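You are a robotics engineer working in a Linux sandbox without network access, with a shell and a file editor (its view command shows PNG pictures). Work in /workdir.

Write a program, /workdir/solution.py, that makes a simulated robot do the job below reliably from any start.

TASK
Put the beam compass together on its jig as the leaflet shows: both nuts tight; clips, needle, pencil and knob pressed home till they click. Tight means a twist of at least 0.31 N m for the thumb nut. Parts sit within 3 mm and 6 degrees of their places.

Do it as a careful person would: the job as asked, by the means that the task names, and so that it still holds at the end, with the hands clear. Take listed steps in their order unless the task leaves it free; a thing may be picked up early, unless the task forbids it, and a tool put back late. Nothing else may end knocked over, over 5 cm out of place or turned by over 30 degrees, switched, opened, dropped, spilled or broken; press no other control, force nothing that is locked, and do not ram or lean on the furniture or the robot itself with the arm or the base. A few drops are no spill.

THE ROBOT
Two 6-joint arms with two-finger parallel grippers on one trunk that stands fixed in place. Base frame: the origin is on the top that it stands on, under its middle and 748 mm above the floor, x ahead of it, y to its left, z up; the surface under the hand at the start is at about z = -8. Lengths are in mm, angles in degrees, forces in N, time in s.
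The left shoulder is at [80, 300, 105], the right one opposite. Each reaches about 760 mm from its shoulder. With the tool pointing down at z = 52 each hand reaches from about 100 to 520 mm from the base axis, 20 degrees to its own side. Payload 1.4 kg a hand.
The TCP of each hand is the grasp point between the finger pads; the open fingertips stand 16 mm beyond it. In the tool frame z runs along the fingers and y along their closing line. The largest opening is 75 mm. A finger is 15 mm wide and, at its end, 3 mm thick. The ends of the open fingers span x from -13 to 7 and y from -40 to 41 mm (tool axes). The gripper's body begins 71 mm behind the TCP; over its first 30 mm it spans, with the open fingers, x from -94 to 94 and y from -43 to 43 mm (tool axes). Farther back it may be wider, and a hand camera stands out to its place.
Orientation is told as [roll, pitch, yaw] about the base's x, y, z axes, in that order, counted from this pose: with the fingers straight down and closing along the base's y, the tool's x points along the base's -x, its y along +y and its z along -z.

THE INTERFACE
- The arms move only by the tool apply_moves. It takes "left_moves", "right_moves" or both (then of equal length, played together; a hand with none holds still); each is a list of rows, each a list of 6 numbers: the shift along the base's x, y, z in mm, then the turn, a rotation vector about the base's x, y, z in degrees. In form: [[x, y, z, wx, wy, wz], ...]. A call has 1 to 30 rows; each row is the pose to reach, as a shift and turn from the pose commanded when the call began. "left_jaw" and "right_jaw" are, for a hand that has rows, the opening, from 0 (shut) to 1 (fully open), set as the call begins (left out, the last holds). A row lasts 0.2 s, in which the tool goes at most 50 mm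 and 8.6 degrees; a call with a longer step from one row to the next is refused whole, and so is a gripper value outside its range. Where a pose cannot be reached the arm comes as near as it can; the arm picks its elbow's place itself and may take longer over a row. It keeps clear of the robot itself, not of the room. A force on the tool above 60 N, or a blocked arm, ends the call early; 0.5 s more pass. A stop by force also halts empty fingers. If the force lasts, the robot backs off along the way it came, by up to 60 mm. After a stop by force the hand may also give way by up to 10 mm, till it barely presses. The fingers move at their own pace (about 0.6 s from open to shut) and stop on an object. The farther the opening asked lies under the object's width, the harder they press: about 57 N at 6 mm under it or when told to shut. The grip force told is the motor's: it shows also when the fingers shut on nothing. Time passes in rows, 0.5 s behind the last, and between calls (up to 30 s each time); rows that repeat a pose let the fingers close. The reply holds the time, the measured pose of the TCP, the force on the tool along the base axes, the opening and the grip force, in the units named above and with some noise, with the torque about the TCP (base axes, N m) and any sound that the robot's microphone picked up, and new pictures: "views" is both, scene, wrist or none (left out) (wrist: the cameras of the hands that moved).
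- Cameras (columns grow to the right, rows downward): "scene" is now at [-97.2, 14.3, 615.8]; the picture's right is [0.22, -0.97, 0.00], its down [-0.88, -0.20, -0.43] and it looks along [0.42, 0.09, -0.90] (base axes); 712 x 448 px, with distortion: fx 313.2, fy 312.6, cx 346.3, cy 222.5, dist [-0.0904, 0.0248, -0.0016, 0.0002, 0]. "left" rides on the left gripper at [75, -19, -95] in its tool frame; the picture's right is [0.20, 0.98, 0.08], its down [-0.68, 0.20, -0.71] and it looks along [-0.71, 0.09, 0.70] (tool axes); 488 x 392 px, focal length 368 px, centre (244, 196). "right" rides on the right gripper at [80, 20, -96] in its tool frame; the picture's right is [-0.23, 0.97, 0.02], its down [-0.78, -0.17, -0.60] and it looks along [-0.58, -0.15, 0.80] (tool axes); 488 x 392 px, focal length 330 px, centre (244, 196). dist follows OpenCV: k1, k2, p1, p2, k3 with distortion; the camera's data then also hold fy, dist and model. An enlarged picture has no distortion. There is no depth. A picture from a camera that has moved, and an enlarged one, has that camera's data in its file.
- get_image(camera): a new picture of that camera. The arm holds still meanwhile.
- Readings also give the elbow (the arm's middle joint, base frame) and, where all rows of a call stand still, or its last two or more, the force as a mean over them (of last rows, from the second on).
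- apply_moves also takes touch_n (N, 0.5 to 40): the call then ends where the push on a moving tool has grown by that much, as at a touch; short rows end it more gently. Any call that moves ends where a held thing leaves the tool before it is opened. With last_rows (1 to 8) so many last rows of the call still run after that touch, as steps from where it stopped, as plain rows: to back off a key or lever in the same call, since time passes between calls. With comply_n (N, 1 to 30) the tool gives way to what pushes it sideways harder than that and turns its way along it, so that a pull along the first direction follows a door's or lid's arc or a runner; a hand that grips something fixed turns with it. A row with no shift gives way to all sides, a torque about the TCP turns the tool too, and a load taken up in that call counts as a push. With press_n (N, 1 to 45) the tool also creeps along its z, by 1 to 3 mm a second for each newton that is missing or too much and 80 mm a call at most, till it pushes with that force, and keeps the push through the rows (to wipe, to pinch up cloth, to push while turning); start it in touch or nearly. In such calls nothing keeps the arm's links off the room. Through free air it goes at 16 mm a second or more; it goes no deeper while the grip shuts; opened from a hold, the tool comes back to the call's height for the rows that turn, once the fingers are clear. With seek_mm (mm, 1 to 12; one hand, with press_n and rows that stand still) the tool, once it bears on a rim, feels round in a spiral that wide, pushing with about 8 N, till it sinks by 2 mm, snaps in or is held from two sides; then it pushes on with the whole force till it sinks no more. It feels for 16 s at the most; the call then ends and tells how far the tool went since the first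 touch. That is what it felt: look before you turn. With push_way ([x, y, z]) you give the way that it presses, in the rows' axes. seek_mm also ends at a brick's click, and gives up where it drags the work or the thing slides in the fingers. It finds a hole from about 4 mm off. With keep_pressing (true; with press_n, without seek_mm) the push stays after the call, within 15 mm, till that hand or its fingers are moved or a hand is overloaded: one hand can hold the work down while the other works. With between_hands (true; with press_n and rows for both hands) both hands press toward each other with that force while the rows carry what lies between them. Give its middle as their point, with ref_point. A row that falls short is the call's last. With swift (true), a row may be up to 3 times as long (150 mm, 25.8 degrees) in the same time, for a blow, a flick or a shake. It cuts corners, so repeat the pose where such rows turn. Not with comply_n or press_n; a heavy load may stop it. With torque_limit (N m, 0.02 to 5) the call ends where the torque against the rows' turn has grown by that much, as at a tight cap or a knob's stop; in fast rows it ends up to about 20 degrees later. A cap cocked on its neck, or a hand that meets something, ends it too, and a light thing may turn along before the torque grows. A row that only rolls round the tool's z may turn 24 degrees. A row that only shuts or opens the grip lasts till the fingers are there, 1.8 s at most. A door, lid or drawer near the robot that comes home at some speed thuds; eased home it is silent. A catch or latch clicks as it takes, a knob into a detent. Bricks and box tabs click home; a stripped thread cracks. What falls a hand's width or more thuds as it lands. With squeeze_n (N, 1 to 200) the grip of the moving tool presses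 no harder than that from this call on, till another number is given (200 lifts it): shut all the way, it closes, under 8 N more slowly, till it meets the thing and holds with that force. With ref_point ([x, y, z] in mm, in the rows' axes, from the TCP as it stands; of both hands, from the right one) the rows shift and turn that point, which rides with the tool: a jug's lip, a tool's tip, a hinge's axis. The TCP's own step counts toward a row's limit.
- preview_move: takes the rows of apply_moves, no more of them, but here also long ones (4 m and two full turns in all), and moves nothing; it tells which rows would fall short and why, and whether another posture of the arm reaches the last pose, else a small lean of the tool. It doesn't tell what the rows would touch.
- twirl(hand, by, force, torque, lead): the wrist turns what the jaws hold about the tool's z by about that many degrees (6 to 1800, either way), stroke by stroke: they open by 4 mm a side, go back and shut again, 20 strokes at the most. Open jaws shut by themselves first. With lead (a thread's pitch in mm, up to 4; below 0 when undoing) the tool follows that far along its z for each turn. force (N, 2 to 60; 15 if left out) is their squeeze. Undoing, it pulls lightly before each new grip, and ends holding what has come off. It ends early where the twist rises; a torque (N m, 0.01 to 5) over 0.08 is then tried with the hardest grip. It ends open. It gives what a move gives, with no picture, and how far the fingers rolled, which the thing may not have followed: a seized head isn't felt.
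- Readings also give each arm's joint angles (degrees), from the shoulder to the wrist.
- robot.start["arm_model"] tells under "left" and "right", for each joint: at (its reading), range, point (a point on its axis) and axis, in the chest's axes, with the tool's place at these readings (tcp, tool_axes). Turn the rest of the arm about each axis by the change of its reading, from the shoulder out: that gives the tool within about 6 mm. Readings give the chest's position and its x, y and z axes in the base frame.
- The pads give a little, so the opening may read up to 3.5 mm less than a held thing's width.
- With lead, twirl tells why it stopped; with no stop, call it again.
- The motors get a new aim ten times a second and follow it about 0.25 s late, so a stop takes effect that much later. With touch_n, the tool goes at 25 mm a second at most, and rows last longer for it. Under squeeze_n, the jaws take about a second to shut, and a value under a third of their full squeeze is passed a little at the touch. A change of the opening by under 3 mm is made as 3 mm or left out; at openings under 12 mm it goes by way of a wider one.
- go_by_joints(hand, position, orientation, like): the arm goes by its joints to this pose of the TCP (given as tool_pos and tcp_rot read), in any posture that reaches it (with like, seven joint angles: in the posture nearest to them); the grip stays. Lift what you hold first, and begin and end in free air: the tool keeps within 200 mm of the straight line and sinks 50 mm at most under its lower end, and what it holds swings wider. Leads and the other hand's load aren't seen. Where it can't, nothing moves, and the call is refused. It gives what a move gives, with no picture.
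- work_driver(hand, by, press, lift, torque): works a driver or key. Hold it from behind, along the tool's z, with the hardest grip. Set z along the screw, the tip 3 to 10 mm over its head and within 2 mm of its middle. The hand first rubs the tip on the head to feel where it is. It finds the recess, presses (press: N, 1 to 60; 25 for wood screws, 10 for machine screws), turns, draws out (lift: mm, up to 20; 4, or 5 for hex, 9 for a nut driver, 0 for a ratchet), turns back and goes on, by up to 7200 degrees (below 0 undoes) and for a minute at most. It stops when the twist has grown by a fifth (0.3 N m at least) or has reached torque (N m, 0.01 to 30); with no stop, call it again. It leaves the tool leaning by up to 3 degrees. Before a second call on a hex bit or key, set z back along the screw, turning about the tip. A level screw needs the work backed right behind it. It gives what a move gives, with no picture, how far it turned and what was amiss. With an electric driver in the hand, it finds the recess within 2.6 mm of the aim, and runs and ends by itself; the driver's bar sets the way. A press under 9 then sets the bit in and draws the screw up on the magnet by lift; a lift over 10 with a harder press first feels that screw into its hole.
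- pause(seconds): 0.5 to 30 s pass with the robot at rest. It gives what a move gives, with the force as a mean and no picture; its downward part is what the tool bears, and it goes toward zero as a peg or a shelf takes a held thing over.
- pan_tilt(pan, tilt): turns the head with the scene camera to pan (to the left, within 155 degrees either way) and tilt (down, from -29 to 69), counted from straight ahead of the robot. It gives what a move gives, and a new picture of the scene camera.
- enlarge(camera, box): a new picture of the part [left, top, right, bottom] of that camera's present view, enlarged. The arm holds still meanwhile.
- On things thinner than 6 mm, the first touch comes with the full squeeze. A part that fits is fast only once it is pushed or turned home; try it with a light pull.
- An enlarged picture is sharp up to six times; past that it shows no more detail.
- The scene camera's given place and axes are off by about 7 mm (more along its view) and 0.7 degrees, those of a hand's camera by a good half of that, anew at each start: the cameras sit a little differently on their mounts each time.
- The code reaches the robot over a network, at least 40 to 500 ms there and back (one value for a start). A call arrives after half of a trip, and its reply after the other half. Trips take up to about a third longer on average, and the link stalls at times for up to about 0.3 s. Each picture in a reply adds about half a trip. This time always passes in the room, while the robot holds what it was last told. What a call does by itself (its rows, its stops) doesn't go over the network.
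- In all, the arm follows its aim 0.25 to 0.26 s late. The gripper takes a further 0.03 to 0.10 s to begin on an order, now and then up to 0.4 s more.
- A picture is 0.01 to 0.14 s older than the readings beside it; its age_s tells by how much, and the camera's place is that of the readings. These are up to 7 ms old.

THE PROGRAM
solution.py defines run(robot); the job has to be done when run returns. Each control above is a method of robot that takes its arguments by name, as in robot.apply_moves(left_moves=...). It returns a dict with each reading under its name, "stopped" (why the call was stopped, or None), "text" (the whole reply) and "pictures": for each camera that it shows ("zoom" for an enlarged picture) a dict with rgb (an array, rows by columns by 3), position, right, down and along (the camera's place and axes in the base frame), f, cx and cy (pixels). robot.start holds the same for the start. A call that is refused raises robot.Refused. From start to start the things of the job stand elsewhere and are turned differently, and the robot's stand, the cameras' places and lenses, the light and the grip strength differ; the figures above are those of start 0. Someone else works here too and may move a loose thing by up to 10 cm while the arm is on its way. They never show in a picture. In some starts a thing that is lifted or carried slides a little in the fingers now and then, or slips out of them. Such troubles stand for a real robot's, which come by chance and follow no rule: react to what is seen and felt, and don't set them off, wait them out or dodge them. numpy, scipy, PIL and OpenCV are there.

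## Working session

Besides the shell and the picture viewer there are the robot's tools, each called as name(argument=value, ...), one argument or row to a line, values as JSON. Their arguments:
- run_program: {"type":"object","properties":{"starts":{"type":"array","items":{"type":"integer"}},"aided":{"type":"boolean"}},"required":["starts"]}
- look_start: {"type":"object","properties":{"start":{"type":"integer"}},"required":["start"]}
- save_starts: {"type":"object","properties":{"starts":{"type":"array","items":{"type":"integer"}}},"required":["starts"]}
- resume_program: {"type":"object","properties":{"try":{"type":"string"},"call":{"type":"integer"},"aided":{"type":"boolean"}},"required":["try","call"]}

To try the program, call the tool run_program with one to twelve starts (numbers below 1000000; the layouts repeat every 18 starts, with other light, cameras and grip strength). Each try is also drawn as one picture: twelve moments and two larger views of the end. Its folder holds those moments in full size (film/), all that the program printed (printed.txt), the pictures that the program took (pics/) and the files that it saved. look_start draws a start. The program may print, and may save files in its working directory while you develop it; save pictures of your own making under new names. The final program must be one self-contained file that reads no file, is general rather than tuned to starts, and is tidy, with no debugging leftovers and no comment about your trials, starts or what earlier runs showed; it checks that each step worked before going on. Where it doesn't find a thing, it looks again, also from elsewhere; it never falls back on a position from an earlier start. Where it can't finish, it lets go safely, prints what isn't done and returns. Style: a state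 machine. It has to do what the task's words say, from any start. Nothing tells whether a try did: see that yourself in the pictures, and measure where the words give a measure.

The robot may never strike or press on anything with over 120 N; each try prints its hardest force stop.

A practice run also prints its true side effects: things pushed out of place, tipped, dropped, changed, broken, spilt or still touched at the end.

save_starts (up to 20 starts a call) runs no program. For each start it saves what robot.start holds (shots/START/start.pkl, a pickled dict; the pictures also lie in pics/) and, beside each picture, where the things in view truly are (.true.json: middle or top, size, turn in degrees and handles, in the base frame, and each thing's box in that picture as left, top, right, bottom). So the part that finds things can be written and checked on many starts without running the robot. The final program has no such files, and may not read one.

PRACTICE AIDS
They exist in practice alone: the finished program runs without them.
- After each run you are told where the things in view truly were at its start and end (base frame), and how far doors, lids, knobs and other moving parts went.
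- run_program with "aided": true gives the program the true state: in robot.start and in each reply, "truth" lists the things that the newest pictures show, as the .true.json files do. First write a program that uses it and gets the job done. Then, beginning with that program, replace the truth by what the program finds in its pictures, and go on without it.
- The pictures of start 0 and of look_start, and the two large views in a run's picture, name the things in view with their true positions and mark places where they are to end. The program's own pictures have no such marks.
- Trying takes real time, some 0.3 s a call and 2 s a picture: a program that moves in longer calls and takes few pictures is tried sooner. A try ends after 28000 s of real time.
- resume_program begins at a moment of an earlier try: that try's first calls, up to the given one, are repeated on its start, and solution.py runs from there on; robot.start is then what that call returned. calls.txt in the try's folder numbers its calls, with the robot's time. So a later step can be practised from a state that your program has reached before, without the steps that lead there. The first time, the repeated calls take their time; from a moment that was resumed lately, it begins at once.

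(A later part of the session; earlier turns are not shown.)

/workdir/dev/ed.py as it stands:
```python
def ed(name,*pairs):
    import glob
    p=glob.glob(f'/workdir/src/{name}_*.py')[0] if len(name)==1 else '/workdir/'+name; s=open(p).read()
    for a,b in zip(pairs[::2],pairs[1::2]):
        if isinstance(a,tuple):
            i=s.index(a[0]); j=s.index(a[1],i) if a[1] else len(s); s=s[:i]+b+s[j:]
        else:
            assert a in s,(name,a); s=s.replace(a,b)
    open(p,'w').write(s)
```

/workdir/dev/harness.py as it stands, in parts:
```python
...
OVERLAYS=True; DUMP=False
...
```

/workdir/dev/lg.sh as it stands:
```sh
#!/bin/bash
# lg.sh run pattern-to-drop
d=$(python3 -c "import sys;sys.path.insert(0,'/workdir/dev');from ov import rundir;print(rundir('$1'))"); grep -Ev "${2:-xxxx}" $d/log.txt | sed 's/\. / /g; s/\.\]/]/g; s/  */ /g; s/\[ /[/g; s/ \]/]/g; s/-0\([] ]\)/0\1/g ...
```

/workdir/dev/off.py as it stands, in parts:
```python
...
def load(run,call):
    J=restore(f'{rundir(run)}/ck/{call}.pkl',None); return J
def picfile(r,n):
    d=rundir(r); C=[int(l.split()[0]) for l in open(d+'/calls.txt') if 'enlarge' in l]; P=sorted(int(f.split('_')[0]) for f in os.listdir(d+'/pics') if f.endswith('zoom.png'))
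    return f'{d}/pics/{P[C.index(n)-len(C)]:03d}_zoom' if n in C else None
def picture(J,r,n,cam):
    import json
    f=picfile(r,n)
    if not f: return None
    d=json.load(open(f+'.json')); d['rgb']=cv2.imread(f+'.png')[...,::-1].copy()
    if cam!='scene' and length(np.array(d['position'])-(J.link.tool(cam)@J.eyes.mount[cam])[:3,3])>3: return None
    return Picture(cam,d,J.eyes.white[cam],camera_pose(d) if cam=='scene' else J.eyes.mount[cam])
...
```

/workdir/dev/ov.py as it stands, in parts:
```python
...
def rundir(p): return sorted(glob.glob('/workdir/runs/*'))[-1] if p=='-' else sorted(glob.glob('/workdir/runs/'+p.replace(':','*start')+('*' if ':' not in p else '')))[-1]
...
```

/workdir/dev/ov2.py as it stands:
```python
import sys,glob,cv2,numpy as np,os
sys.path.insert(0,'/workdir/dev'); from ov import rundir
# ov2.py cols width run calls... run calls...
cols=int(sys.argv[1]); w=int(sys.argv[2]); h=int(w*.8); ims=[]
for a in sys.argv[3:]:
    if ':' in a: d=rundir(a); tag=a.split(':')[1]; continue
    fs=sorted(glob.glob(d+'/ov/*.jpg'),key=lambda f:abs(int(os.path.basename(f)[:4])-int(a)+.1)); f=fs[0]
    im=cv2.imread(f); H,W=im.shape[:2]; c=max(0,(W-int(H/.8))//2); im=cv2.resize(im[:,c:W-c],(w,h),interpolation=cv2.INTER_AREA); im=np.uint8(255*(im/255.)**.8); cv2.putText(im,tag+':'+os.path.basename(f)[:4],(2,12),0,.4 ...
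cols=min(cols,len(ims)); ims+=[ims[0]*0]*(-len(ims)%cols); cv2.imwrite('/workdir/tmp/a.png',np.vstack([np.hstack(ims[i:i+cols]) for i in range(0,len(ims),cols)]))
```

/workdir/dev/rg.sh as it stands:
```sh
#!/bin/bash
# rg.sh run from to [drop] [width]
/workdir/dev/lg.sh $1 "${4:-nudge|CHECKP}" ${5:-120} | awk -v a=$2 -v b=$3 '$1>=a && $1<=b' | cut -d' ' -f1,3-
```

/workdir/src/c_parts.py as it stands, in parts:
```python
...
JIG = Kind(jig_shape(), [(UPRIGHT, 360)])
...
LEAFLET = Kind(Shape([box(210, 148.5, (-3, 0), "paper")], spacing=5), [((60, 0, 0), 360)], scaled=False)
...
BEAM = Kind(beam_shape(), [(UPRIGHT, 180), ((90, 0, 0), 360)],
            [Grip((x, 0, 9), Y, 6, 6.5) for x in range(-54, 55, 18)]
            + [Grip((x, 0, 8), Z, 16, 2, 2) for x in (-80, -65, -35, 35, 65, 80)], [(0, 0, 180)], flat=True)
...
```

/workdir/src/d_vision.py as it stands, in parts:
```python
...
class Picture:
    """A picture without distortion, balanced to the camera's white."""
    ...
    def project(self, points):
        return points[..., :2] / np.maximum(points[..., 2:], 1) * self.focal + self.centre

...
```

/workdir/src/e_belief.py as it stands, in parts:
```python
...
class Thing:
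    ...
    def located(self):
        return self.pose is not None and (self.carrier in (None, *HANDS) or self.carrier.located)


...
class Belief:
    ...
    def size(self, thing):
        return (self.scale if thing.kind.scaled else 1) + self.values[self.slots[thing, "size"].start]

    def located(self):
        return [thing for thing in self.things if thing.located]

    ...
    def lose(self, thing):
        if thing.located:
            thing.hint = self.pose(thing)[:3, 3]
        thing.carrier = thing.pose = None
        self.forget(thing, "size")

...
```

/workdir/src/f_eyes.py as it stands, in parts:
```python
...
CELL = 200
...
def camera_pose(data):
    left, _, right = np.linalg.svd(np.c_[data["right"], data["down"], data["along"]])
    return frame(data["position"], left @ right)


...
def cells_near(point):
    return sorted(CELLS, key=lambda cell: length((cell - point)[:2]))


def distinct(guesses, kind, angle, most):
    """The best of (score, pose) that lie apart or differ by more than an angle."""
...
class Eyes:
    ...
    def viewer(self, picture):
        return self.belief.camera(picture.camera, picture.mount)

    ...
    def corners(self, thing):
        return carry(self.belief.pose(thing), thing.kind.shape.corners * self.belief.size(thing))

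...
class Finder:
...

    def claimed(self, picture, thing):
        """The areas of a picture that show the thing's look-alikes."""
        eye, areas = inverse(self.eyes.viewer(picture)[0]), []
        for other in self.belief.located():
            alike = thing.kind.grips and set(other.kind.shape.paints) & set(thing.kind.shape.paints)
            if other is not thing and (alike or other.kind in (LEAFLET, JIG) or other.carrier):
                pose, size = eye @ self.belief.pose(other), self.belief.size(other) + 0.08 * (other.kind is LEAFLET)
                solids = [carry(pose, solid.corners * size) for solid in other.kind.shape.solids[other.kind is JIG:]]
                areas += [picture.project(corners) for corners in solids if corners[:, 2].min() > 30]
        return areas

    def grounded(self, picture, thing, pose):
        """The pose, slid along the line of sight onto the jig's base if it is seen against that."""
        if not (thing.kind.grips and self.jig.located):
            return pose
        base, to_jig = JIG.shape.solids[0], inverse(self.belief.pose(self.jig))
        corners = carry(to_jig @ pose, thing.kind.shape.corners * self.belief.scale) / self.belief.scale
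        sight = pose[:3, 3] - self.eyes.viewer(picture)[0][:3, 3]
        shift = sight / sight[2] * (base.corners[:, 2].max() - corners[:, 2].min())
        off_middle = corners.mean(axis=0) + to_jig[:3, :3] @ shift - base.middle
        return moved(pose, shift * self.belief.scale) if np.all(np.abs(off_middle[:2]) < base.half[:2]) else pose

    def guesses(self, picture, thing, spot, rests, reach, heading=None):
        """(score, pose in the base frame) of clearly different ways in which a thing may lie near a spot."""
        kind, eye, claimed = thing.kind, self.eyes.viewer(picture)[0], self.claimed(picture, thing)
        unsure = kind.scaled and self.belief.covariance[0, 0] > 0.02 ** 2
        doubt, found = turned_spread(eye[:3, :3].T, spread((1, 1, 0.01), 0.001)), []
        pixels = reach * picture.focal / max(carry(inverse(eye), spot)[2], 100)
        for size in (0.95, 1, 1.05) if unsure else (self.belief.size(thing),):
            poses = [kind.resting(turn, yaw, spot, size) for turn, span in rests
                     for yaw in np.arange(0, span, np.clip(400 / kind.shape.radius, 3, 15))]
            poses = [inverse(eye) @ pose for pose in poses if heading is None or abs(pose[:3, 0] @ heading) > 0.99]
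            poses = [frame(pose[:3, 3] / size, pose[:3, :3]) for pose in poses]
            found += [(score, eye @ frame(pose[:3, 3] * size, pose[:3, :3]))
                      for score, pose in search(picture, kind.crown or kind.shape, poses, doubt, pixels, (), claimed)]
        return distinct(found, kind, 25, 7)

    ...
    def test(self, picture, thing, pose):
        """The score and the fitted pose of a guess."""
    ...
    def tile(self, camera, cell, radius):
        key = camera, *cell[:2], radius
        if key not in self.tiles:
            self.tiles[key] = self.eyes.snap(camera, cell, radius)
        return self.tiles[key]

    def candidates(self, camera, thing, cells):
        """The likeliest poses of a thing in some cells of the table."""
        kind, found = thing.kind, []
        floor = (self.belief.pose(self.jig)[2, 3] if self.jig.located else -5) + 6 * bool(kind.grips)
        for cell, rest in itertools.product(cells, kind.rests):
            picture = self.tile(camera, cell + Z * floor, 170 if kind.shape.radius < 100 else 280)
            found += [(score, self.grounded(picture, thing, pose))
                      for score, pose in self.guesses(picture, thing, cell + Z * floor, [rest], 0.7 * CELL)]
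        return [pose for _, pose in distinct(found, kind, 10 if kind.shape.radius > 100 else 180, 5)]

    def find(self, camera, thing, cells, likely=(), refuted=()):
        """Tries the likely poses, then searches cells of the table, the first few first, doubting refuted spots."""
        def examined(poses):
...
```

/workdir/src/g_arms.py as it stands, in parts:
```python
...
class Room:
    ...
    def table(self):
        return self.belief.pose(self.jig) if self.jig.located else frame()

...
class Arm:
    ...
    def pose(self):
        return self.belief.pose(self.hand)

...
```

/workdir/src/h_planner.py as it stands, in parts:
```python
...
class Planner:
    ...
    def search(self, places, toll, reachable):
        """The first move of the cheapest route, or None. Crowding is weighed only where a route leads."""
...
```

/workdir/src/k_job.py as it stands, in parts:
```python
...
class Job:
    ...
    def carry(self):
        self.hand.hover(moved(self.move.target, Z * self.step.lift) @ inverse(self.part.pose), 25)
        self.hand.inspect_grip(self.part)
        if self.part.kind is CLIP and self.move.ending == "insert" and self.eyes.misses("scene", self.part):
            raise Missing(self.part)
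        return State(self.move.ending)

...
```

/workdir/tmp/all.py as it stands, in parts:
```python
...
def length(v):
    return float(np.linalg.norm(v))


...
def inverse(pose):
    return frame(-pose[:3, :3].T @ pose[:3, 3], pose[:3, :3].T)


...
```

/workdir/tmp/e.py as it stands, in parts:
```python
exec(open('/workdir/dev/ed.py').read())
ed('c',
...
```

View /workdir/tmp/a.png

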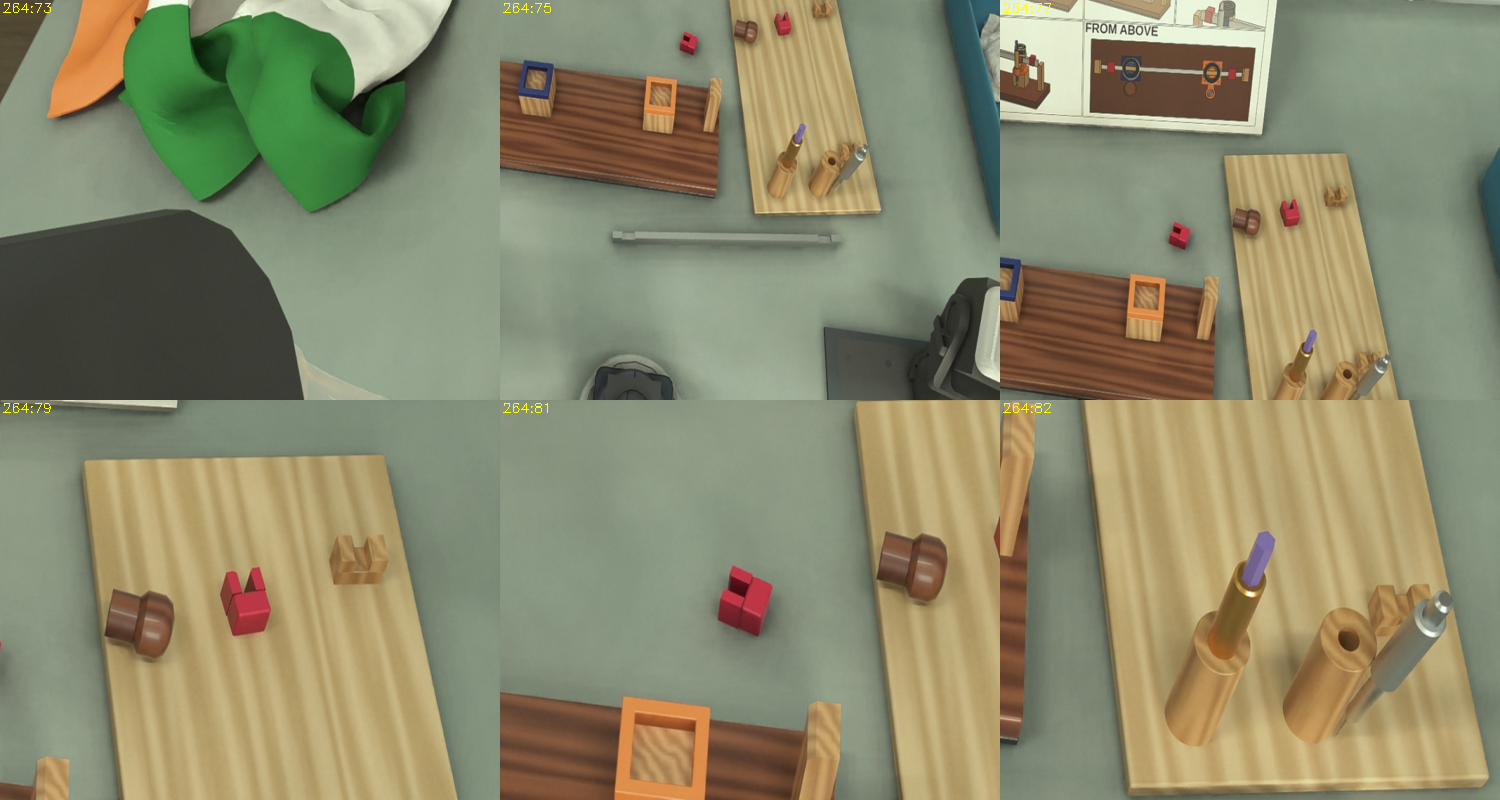

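```bash
cd /workdir && cat dev/off.py; cat exp/bf3.py; grep -l "" runs/0[456]*/log.txt | while read f; do s=$(echo $f | sed 's/.*start\([0-9]*\).*/\1/'); grep -q SURVEY $f && echo "L$((s%18)) $(basename $(dirname $f)) $(awk '/SURVEY/{exit} /exam scene beam [0-9]/{printf "%s ",$6}' $f)"; done | sort -V | awk 'NF>3'
```

```text
# exec this: loads src and harness, gives load(run,call)
import glob,os,sys,types
os.chdir('/workdir/tmp')
for f in sorted(glob.glob('/workdir/src/*.py'))+['/workdir/dev/harness.py']: exec(compile(open(f).read(),f,'exec'))
sys.path.insert(0,'/workdir/dev'); from ov import rundir
def load(run,call):
    J=restore(f'{rundir(run)}/ck/{call}.pkl',None); return J
def picfile(r,n):
    d=rundir(r); C=[int(l.split()[0]) for l in open(d+'/calls.txt') if 'enlarge' in l]; P=sorted(int(f.split('_')[0]) for f in os.listdir(d+'/pics') if f.endswith('zoom.png'))
    return f'{d}/pics/{P[C.index(n)-len(C)]:03d}_zoom' if n in C else None
def picture(J,r,n,cam):
    import json
    f=picfile(r,n)
    if not f: return None
    d=json.load(open(f+'.json')); d['rgb']=cv2.imread(f+'.png')[...,::-1].copy()
    if cam!='scene' and length(np.array(d['position'])-(J.link.tool(cam)@J.eyes.mount[cam])[:3,3])>3: return None
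    return Picture(cam,d,J.eyes.white[cam],camera_pose(d) if cam=='scene' else J.eyes.mount[cam])
def at(r,n,cam):
    """The job from the last checkpoint, with the hand put where picture n was taken."""
    import json
    J=load(r,max(c for c in(int(f[:-4]) for f in os.listdir(rundir(r)+'/ck')) if c<=max(n,0)) if n>60 else sorted(int(f[:-4]) for f in os.listdir(rundir(r)+'/ck'))[1]); f=picfile(r,n)
    d=json.load(open(f+'.json')); d['rgb']=cv2.imread(f+'.png')[...,::-1].copy()
    for h in HANDS: J.belief.read_joints(h,joints_for(h,camera_pose(d)@inverse(J.eyes.mount[h]))[0] if h==cam else PARKED[h])
    return J,Picture(cam,d,J.eyes.white[cam],camera_pose(d) if cam=='scene' else J.eyes.mount[cam])
import sys; args=sys.argv[1:]; sys.argv=sys.argv[:1]
exec(open('/workdir/exp/bf.py').read().replace("if __name__=='__main__':","if 0:").replace('args=sys.argv[1:];',''))
J=truemake(int(args[0])); B=J.belief
for s in J.assembly.precautions(): B.put(J.things[s.part],J.assembly.seat(s),spread(1,1))
for s in STEPS[:7]: J.assembly.expect(s)
t=min((J.things[n] for n in('clip 1','clip 2')),key=lambda t:B.pose(t)[0,3]); print(B.pose(t).round(2),carry(inverse(J.room.table()),J.eyes.corners(t))[:,2].min())
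p=B.pose(t); B.put(t,CLIP.resting((0,90,0),np.degrees(np.arctan2(p[1,2],p[0,2])),np.r_[J.eyes.corners(t).mean(0)[:2],J.room.table()[2,3]+float(args[1])],B.scale),spread(1,1))
P=Planner(J.room,t,17); O=P.options(P.pose@P.twins,0,SKEWS)
for side,h in enumerate(HANDS):
    i=np.nonzero(O.costs[side]<200); print(h,len(i[0]))
    if not len(i[0]): continue
    T=O.tools[i]; q=B.joints_to_reach(h,T)[0]; g=np.concatenate([J.room.gaps(h,q[k],J.room.hand_probes(h,P.widths[i[1][k]]+8),P.obstacles,5) for k in np.array_split(np.arange(len(q)),1+len(q)//200)])
    for k in np.argsort(O.costs[side][i]/10-np.minimum(g,2))[:6]: print('  ',round(O.costs[side][i][k],1),round(g[k],1),SKEWS[i[0][k]//2],round(angle_between(T[k][:3,2],-Z)),q[k].round())
m=P.first_move(J.assembly.seat(STEPS[7]),False,2,0,lambda *a:True); print(m and (m.hand,m.cost,m.ending))
L3 041_start147 0.21 0.83 
L10 040_start136 0.14 0.86 
L10 041_start154 0.18 0.77 
L10 042_start154 0.21 0.86 
L10 053_start226 0.23 0.82 
L10 056_start244 0.2 0.81 
L10 061_start262 0.23 0.88 
L12 040_start138 0.18 0.23 0.35 0.33 0.24 0.21 0.47 0 0 0 0.13 
L12 041_start156 0.19 0.89 
L12 042_start156 0.19 0.22 0.89 
L12 056_start228 0.2 0.21 0.19 0.2 0.31 0.16 0 0 0 0 0 
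L12 061_start264 0.19 0.44 0.35 0.17 0.17 0.19 0.31 0 0 0 0 
L17 040_start143 0.18 0 0 0 0.21 0 0.31 0.25 0.19 0.24 0.16 
L17 056_start233 0.15 0.82 
L17 061_start269 0.13 0.74 0 0 0 0 
```

```bash
cd /workdir && ls -d runs/0[4-6]*/pics | sed 's/runs.//; s/.pics//' | awk -F_start '{l=$2%18; if(l==3||l==10||l==12||l==17) printf "%s(L%d) ",$0,l}'; echo; cat > exp/bs.py <<'EOF'
exec(open('/workdir/dev/off.py').read())
import json
log=lambda *a:None; OVERLAYS=False
TRUE={12:(162,-87,-84),17:(409,-285,-95),10:(293,-145,6),3:(323,-150,-1)}
def case(r):
    d=rundir(r); cks=sorted(int(f[:-4]) for f in os.listdir(d+'/ck')); J=load(r,cks[1]); L=int(r.split(':')[1])%18
    beam=J.things['beam']; J.belief.lose(beam) if beam.located else None
    x,y,yaw=TRUE[L]; floor=J.belief.pose(J.jig)[2,3]+6; out=[]
    for n in range(5,cks[1]+1):
        p=picture(J,r,n,'scene')
        if p is None: continue
        eye=J.eyes.viewer(p)[0]; ray=eye[:3,:3]@np.r_[(p.size/2-p.centre)/p.focal,1]; k=(floor-eye[2,3])/ray[2]; spot=eye[:3,3]+ray*k; span=p.size[1]/p.focal*k/2
        if span>240:
            cell=cells_near(spot)[0]; out.append((n,p,cell+Z*floor,span))
    return J,beam,out,TRUE[L]
def istrue(pose,T): 
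    m=carry(pose,BEAM.shape.middle); a=np.degrees(np.arctan2(pose[1,0],pose[0,0])); d=m[:2]-T[:2]; u=np.array([np.cos(np.radians(T[2])),np.sin(np.radians(T[2]))])
    return abs(d@u)<60 and abs(d@(u[::-1]*(1,-1)))<20 and abs((a-T[2]+90)%180-90)<8
if __name__=='__main__':
  for r in sys.argv[1:]:
    J,beam,tiles,T=case(r); print(r)
    for n,p,cell,span in tiles:
        if n<40 or length(cell[:2]-T[:2])>330: continue
        for rest in BEAM.rests:
            t=time.process_time(); G=J.finder.guesses(p,beam,cell,[rest],140); t1=time.process_time()
            print(' ',n,cell[:2],' '.join(f"{s:.2f}{'*' if istrue(q,T) else ''}/{J.finder.test(p,beam,q)[0]:.2f}" for s,q in G),f'{t1-t:.1f}s {time.process_time()-t1:.1f}s')
EOF
python3 exp/bs.py 061:264 056:228 061:269 056:233
```

```text
057_start255(L3) 061_start262(L10) 061_start264(L12) 061_start269(L17) 
061:264Traceback (most recent call last):
  File "/workdir/exp/bs.py", line 21, in <module>
    J,beam,tiles,T=case(r); print(r)
                   ~~~~^^^
  File "/workdir/exp/bs.py", line 10, in case
    p=picture(J,r,n,'scene')
  File "<string>", line 13, in picture
  File "<string>", line 9, in picfile
FileNotFoundError: [Errno 2] No such file or directory: '/workdir/runs/056_start228/calls.txt'
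```

```bash
cd /workdir && sed -i 's/if span>240:/if span>190:/' exp/bs.py && python3 - <<'EOF'
import sys; sys.argv=['x']; __name__='q'
exec(open('/workdir/exp/bs.py').read().replace("if __name__=='__main__':","if 0:"))
import json
for n in (74,75,76,77,78):
    try: d=json.load(open(f'/workdir/runs/061_start264/pics/{n:03d}_zoom.json')); print(n,d)
    except Exception as e: print(n,'-')
print([ (n,picfile('061:264',n)[-9:]) for n in range(60,100) if picfile('061:264',n)])
EOF
python3 exp/bs.py 061:264 061:269 061:262
```

```text
74 {'position': [-86.6, 8.6, 624.8], 'right': [0.1157, -0.9933, 0.0], 'down': [-0.837, -0.0975, -0.5384], 'along': [0.5348, 0.0623, -0.8427], 'f': 2192.4, 'cx': 2024.6, 'cy': -35.1, 'age_s': 0.032}
75 {'position': [-86.6, 8.6, 624.8], 'right': [0.1157, -0.9933, 0.0], 'down': [-0.837, -0.0975, -0.5384], 'along': [0.5348, 0.0623, -0.8427], 'f': 855.8, 'cx': 173.5, 'cy': 75.8, 'age_s': 0.035}
76 {'position': [-86.6, 8.6, 624.8], 'right': [0.1157, -0.9933, 0.0], 'down': [-0.837, -0.0975, -0.5384], 'along': [0.5348, 0.0623, -0.8427], 'f': 807.4, 'cx': -15.5, 'cy': 54.9, 'age_s': 0.051}
77 {'position': [-86.6, 8.6, 624.8], 'right': [0.1157, -0.9933, 0.0], 'down': [-0.837, -0.0975, -0.5384], 'along': [0.5348, 0.0623, -0.8427], 'f': 1003.7, 'cx': 144.1, 'cy': 296.5, 'age_s': 0.031}
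78 {'position': [-86.6, 8.6, 624.8], 'right': [0.1157, -0.9933, 0.0], 'down': [-0.837, -0.0975, -0.5384], 'along': [0.5348, 0.0623, -0.8427], 'f': 939.9, 'cx': -96.2, 'cy': 267.7, 'age_s': 0.025}
[(60, '/066_zoom'), (61, '/067_zoom'), (62, '/068_zoom'), (63, '/069_zoom'), (64, '/070_zoom'), (65, '/071_zoom'), (66, '/073_zoom'), (67, '/074_zoom'), (68, '/075_zoom'), (69, '/076_zoom'), (70, '/077_zoom'), (71, '/078_zoom'), (72, '/079_zoom'), (73, '/081_zoom'), (74, '/082_zoom'), (75, '/083_zoom'), (76, '/085_zoom'), (77, '/086_zoom'), (78, '/087_zoom'), (79, '/088_zoom'), (80, '/089_zoom'), (81, '/091_zoom'), (82, '/092_zoom'), (83, '/093_zoom'), (84, '/094_zoom'), (85, '/095_zoom'), (87, '/098_zoom'), (89, '/100_zoom'), (91, '/102_zoom'), (93, '/104_zoom'), (95, '/106_zoom'), (96, '/107_zoom'), (97, '/108_zoom'), (99, '/110_zoom')]
061:264
061:269
  47 [ 200. -300.] 0.51/0.00 0.43/0.12 0.42/-0.14 0.40/0.07 0.39/-0.03 0.39/-0.11 0.38/-0.00 0.1s 0.9s
  47 [ 200. -300.] 0.55/0.00 0.54/0.00 0.51/0.00 0.47/0.15 0.47/0.20 0.46/0.21 0.46/0.00 0.2s 0.5s
  48 [ 400. -500.] 0.48/0.24 0.43/0.08 0.42/0.22 0.39/0.12 0.38/0.21 0.38/0.00 0.37/0.09 0.2s 0.8s
  48 [ 400. -500.] 0.51/0.09 0.47/0.01 0.47/0.28 0.45/0.18 0.43/0.13 0.42/0.36 0.41/0.15 0.2s 1.2s
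  49 [ 200. -500.] 0.58/0.00 0.56/0.00 0.55/0.00 0.45/0.00 0.43/-0.00 0.43/0.21 0.42/0.00 0.1s 0.4s
  49 [ 200. -500.] 0.61/0.00 0.61/0.00 0.60/0.00 0.57/0.00 0.55/0.00 0.52/0.00 0.50/0.00 0.2s 0.2s
  59 [ 200. -500.] 0.55/0.00 0.52/0.00 0.50/0.00 0.50/0.00 0.48/0.00 0.46/0.00 0.45/0.00 0.1s 0.1s
  59 [ 200. -500.] 0.60/0.00 0.58/0.00 0.56/0.00 0.55/0.00 0.53/0.00 0.51/0.00 0.51/0.46 0.2s 0.2s
061:262
```

```bash
cd /workdir && python3 - <<'EOF'
exec(open('/workdir/dev/ed.py').read())
ed('exp/bs.py','''    for n in range(5,cks[1]+1):
        p=picture(J,r,n,'scene')
        if p is None: continue
''','''    for n in range(5,420):
        f=f'{d}/pics/{n:03d}_zoom'
        if not os.path.exists(f+'.json'): continue
        D=json.load(open(f+'.json'))
        if D['position'][2]<560 or D['position'][0]>0 or D['f']>750: continue
        D['rgb']=cv2.imread(f+'.png')[...,::-1].copy(); p=Picture('scene',D,J.eyes.white['scene'],camera_pose(D))
''',"if n<40 or length(cell[:2]-T[:2])>330: continue","if length(cell[:2]-T[:2])>150: continue","print(' ',n,cell[:2],","print(' ',n,round(span),cell[:2],")
EOF
python3 exp/bs.py 061:264 061:269 061:262
```

```text
061:264
  12 297 [ 200. -100.] 0.60/0.35 0.56/0.27 0.55/0.10 0.51/0.16 0.50/0.16 0.49*/0.70 0.46/0.13 0.1s 0.9s
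  12 297 [ 200. -100.] 0.55/0.25 0.52/0.24 0.51*/0.48 0.51/0.39 0.50*/0.27 0.49/0.29 0.48/0.19 0.2s 1.1s
  305 300 [ 200. -100.] 0.61/0.36 0.57/0.22 0.53/0.08 0.52/0.24 0.49*/0.72 0.47/0.22 0.44/0.14 0.1s 0.9s
  305 300 [ 200. -100.] 0.54/0.25 0.52/0.26 0.51/0.22 0.50*/0.47 0.50*/0.24 0.50/0.06 0.49*/0.20 0.2s 1.2s
  359 301 [ 200. -100.] 0.60/0.33 0.57/0.29 0.56/0.08 0.52/0.26 0.48/0.23 0.46/0.16 0.46*/0.17 0.1s 0.9s
  359 301 [ 200. -100.] 0.54/0.12 0.53/0.24 0.51/0.27 0.50/0.30 0.50*/0.44 0.50/0.34 0.49/0.32 0.2s 0.9s
061:269
  15 319 [ 400. -300.] 0.62*/0.68 0.43*/0.50 0.42/0.17 0.41/0.08 0.39/0.02 0.38/0.22 0.38/0.09 0.2s 1.3s
  15 319 [ 400. -300.] 0.53/0.14 0.53*/0.54 0.50*/0.36 0.47/0.26 0.47/0.10 0.44/0.14 0.44/0.29 0.3s 1.2s
061:262
  9 295 [ 400. -100.] 0.67*/0.79 0.59/0.30 0.53*/0.78 0.44/0.21 0.41/0.23 0.40/0.20 0.39/0.10 0.1s 0.9s
  9 295 [ 400. -100.] 0.61*/0.43 0.58*/0.53 0.50*/0.36 0.49*/0.54 0.48/0.25 0.47*/0.41 0.46/0.09 0.2s 0.8s
  11 294 [ 200. -100.] 0.66*/0.71 0.63*/0.37 0.48*/0.51 0.45/0.37 0.40/0.08 0.39/0.13 0.39/0.02 0.1s 1.2s
  11 294 [ 200. -100.] 0.53*/0.53 0.52*/0.58 0.50/0.42 0.47/0.25 0.45/0.27 0.44/-0.07 0.44/0.14 0.2s 1.1s
```

```bash
cd /workdir && python3 - <<'EOF'
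exec(open('/workdir/dev/ed.py').read())
ed('f',('''    def claimed(self, picture, thing):
''','''    def grounded('''),'''    def claimed(self, picture, thing, boards):
        """The areas of a picture that show the thing's look-alikes and, if asked, the boards and the jig's base."""
        eye, areas = inverse(self.eyes.viewer(picture)[0]), []
        for other in self.belief.located():
            alike = thing.kind.grips and set(other.kind.shape.paints) & set(thing.kind.shape.paints)
            with_rim = other.kind is LEAFLET or boards and not other.kind.grips
            if other is not thing and (alike or with_rim or other.kind is JIG or other.carrier):
                pose, size = eye @ self.belief.pose(other), self.belief.size(other) + 0.08 * with_rim
                solids = other.kind.shape.solids[other.kind is JIG and not boards:]
                solids = [carry(pose, solid.corners * size) for solid in solids]
                areas += [picture.project(corners) for corners in solids if corners[:, 2].min() > 30]
        return areas

''','''    def guesses(self, picture, thing, spot, rests, reach, heading=None):
''','''    def guesses(self, picture, thing, spot, rests, reach, heading=None, off_boards=False):
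''','self.claimed(picture, thing)\n','self.claimed(picture, thing, off_boards)\n',
('''        """The likeliest poses of a thing in some cells of the table."""
''','''        return [pose for _, pose in distinct(found'''),'''        """The likeliest poses of a thing in some cells of the table.

        Grey on grey, the beam shows less than the boards' edges. So it is sought off them too, and fitted at once."""
        kind, found = thing.kind, []
        floor = (self.belief.pose(self.jig)[2, 3] if self.jig.located else -5) + 6 * bool(kind.grips)
        for cell, rest, off_boards in itertools.product(cells, kind.rests, {False, kind is BEAM}):
            picture = self.tile(camera, cell + Z * floor, 170 if kind.shape.radius < 100 else 280)
            guesses = self.guesses(picture, thing, cell + Z * floor, [rest], 0.7 * CELL, off_boards=off_boards)
            guesses = [(score, self.grounded(picture, thing, pose)) for score, pose in guesses]
            found += [self.test(picture, thing, pose) for _, pose in guesses[:3]] if kind is BEAM else guesses
''')
ed('exp/bs.py','for rest in BEAM.rests:','for rest,ob in itertools.product(BEAM.rests,(1,)):','[rest],140)','[rest],140,off_boards=ob)[:4]')
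open('/workdir/exp/bs.py','a').write('''        J.finder.tile=lambda *a:p; print('   cand',[(carry(q,BEAM.shape.middle).round().tolist(),bool(istrue(q,T))) for q in J.finder.candidates('scene',beam,[cell*(1,1,0)])][:3])
''')
EOF
python3 exp/bs.py 061:264 061:269 061:262
```

```text
061:264
  12 297 [ 200. -100.] 0.49*/0.70 0.42/0.19 0.40/0.09 0.37/-0.00 0.1s 0.5s
  12 297 [ 200. -100.] 0.52*/0.48 0.46*/0.27 0.43/0.10 0.42*/0.16 0.2s 0.6s
   cand [([154.0, -78.0, 0.0], True), ([162.0, -76.0, -1.0], True), ([191.0, 41.0, -6.0], False)]
  305 300 [ 200. -100.] 0.49*/0.72 0.41/0.12 0.39/0.17 0.39/0.06 0.1s 0.4s
  305 300 [ 200. -100.] 0.51*/0.47 0.47*/0.33 0.44/0.10 0.41/0.18 0.2s 0.6s
   cand [([154.0, -77.0, 2.0], True), ([162.0, -75.0, -3.0], True), ([192.0, 49.0, -6.0], False)]
  359 301 [ 200. -100.] 0.49*/0.68 0.42/0.19 0.40/0.19 0.40/0.17 0.1s 0.5s
  359 301 [ 200. -100.] 0.51*/0.44 0.46*/0.24 0.43/0.10 0.42/0.17 0.2s 0.6s
   cand [([154.0, -79.0, -1.0], True), ([161.0, -78.0, -1.0], True), ([190.0, 39.0, -5.0], False)]
061:269
  15 319 [ 400. -300.] 0.39*/0.68 0.35/0.19 0.32/-0.04 0.32/0.01 0.1s 0.6s
  15 319 [ 400. -300.] 0.35*/0.54 0.34*/0.30 0.34/0.12 0.33/0.22 0.2s 0.7s
   cand [([413.0, -284.0, 1.0], True), ([413.0, -285.0, 1.0], True), ([424.0, -287.0, 3.0], True)]
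061:262
  9 295 [ 400. -100.] 0.36/0.20 0.35*/0.51 0.32/0.46 0.32*/0.31 0.1s 0.7s
  9 295 [ 400. -100.] 0.34/0.04 0.33/0.07 0.33/0.42 0.33/-0.01 0.2s 0.6s
   cand [([300.0, -149.0, -5.0], True), ([314.0, -149.0, -13.0], True), ([325.0, -147.0, -7.0], True)]
  11 294 [ 200. -100.] 0.43/0.21 0.40/0.15 0.38/0.07 0.37/0.05 0.1s 0.7s
  11 294 [ 200. -100.] 0.41/0.10 0.41/0.12 0.40/0.25 0.39/0.14 0.3s 0.7s
   cand [([296.0, -147.0, 2.0], True), ([293.0, -150.0, -7.0], True), ([292.0, -148.0, -5.0], True)]
```

```bash
cd /workdir && python3 dev/ov2.py 4 380 061:269 604 606 611 613 ; dev/rg.sh 061:269 620 900 'nudge|CHECKP|see |miss' 150 | head -50; dev/rg.sh 061:269 570 584 'CHECKP|see ' 150 | head; python3 - <<'EOF'
import glob,re
# screwing: quality of regrip aiming against the stroke length / hand
for f in sorted(glob.glob('/workdir/runs/0[456]*/log.txt')):
    cur=None
    for l in open(f):
        m=re.search(r'INSERT (nut \d)',l)
        if m: cur=dict(n=m[1],w=[],a=[],hand=hand,cost=cost,call=l.split()[0])
        m=re.search(r'PLAN nut \d (\w+) \w+ cost (\S+)',l)
        if m: hand,cost=m[1],m[2]
        if cur:
            m=re.search(r' wind \S+ (\S+)',l); 
            if m: cur['w'].append(int(m[1]))
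            m=re.search(r' aim (\d+)',l)
            if m: cur['a'].append(int(m[1]))
            if 'VERIFY' in l or 'TROUBLE' in l:
                s=int(f.split('start')[1].split('/')[0])
                if cur['w'] and (max(cur['w'])<170 or 'TROUBLE' in l): print(f.split('/')[-2],'L%d'%(s%18),cur['call'],cur['n'],cur['hand'],cur['cost'],'strokes',len(cur['w']),max(cur['w']),'aims %.1f'%(sum(cur['a'])/max(len(cur['a']),1)),l.split(None,2)[2][:60].strip() if 'TROUBLE' in l else '')
                cur=None
EOF
```

```text
635 exam right nut 2 0.81 [317 -127 101] up [0 0.1 1]
635 exam settle nut 2 [0 0 0]
635 PLAN nut 2 right insert cost 1.1 open 51 lean 13/7 cpu 3.0
637 PLAN nut 2 right insert cost 1.1 open 51 lean 13/7 cpu 1.9
643 aim 1 0.5
647 aim 2 0.7
651 PLAN nut 2 right insert cost 0.9 open 0 lean 11/7 cpu 0.4
664 aim 4 4.6
664 TROUBLE insert the nut 2 does not get over its seat
668 PLAN nut 2 right insert cost 0.9 open 0 lean 6/9 cpu 0.3
703 aim 15 2.5
704 dip 8.2 9.2 [-0.6 0.8 -1.1]
705 INSERT nut 2 [0.7 -1.1 4.5 -2.5 -1.2 0]
706 wind 4.5 96 False
708 TROUBLE screw the nut 2 is not where it should be
718 exam scene nut 2 0.88 [328 -141 102] up [-0.3 -0.3 0.9]
724 exam right nut 2 0.81 [329 -142 98] up [-0.3 -0.3 0.9]
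724 exam settle nut 2 [0 0 0]
724 PLAN nut 2 right insert cost 2.5 open 51 lean 18/7 cpu 2.8
726 PLAN nut 2 right insert cost 2.4 open 51 lean 18/7 cpu 1.7
732 aim 1 0.3
734 aim 1 0.5
738 PLAN nut 2 right insert cost 0.9 open 0 lean 18/7 cpu 0.3
739 CALL apply_moves {'swift': False} stopped in row 6 (right hand): the held thing left the tool; the commanded pose is now the measured one
740 TROUBLE carry the right arm did not get there: stopped in row 6 (right hand): the held thing left the tool; the commanded pose is now the mea
750 exam scene nut 2 0.86 [325 -135 103] up [-0.3 -0.1 0.9]
756 exam right nut 2 0.79 [326 -134 100] up [-0.3 -0.1 0.9]
756 exam settle nut 2 [0 0 0]
756 PLAN nut 2 right insert cost 3.6 open 51 lean 28/7 cpu 2.5
758 PLAN nut 2 right insert cost 3.4 open 51 lean 28/7 cpu 1.7
764 aim 1 0.3
766 aim 1 0.4
770 PLAN nut 2 right insert cost 1.0 open 0 lean 28/8 cpu 0.4
783 aim 4 16.1
783 TROUBLE insert the nut 2 does not get over its seat
787 PLAN nut 2 right insert cost 2.0 open 0 lean 1/3 cpu 0.4
805 aim 6 8.9
805 TROUBLE insert the nut 2 does not get over its seat
814 aim 2 0.7
815 dip 6.8 6.3 [-0.3 -0.1 -1.4]
829 exam right nut 2 0.86 [325 -139 99] up [-0.5 -0.2 0.8]
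829 exam settle nut 2 [0 0 0]
829 PLAN nut 2 right insert cost 6.9 open 51 lean 18/15 cpu 2.8
831 PLAN nut 2 right insert cost 6.5 open 51 lean 18/15 cpu 1.7
839 aim 2 0.4
843 aim 2 0.4
847 PLAN nut 2 right insert cost 2.3 open 0 lean 18/14 cpu 0.3
882 aim 15 5.8
883 dip 7.8 11.2 [1.9 0.3 -1.4]
884 INSERT nut 2 [2.4 -3.5 1.7 -3.2 -0.6 0]
570 miss [2.16 1.04 2.13 -0.32 0.28 0.16] F [1.9 -3 2.4]
571 nudge [0 0 0.49 0 -0.06 0.23] got [-0.05 -0.01 0.29 0.39 -0.02 0.3]
572 miss [0.11 -0.61 1.59 0.14 -0.05 0.19] F [-1.9 3.7 -0.7]
573 nudge [0 0 0.32 -0.38 0 -0.13] got [0.01 -0.04 1.35 -0.97 0 -0.1]
574 miss [-1.88 -0.46 -3.81 0.42 -0.26 0.12] F [-0.6 3.7 -1]
575 nudge [0 0 -0.82 0.47 0 0] got [-0.01 0.02 -2.15 1.18 0 0]
576 miss [2.46 0.41 4.89 -0.32 0.29 0.43] F [0.7 -1.8 2.6]
577 nudge [0 0 1.05 -0.58 0 0] got [0.02 0.02 0.02 0.01 0.01 0]
578 miss [2.28 0.35 4.82 -0.29 0.27 0.44] F [1.9 -1 2.1]
579 nudge [0 0 1.03 -0.6 0 0] got [-0.04 -0.02 1.6 -1.09 -0.01 0]
040_start141 L15 511 nut 2 left 3.2 strokes 11 143 aims 1.8 
040_start143 L17 718 nut 2 left 4.9 strokes 1 47 aims 8.0 TROUBLE screw the left hand does not get into place
056_start231 L15 464 nut 2 left 3.2 strokes 11 144 aims 2.1 
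056_start232 L16 385 nut 1 left 2.5 strokes 11 167 aims 2.3 
056_start233 L17 512 nut 2 left 6.4 strokes 9 113 aims 4.3 TROUBLE screw the left hand does not get into place
061_start267 L15 481 nut 2 left 3.2 strokes 11 140 aims 3.5 
061_start269 L17 552 nut 2 left 5.8 strokes 5 110 aims 4.4 TROUBLE screw the left hand does not get into place
061_start269 L17 705 nut 2 right 0.9 strokes 1 96 aims 0.0 TROUBLE screw the nut 2 is not where it should be
061_start269 L17 884 nut 2 right 2.3 strokes 2 230 aims 2.0 TROUBLE screw the nut 2 is not where it should be
```

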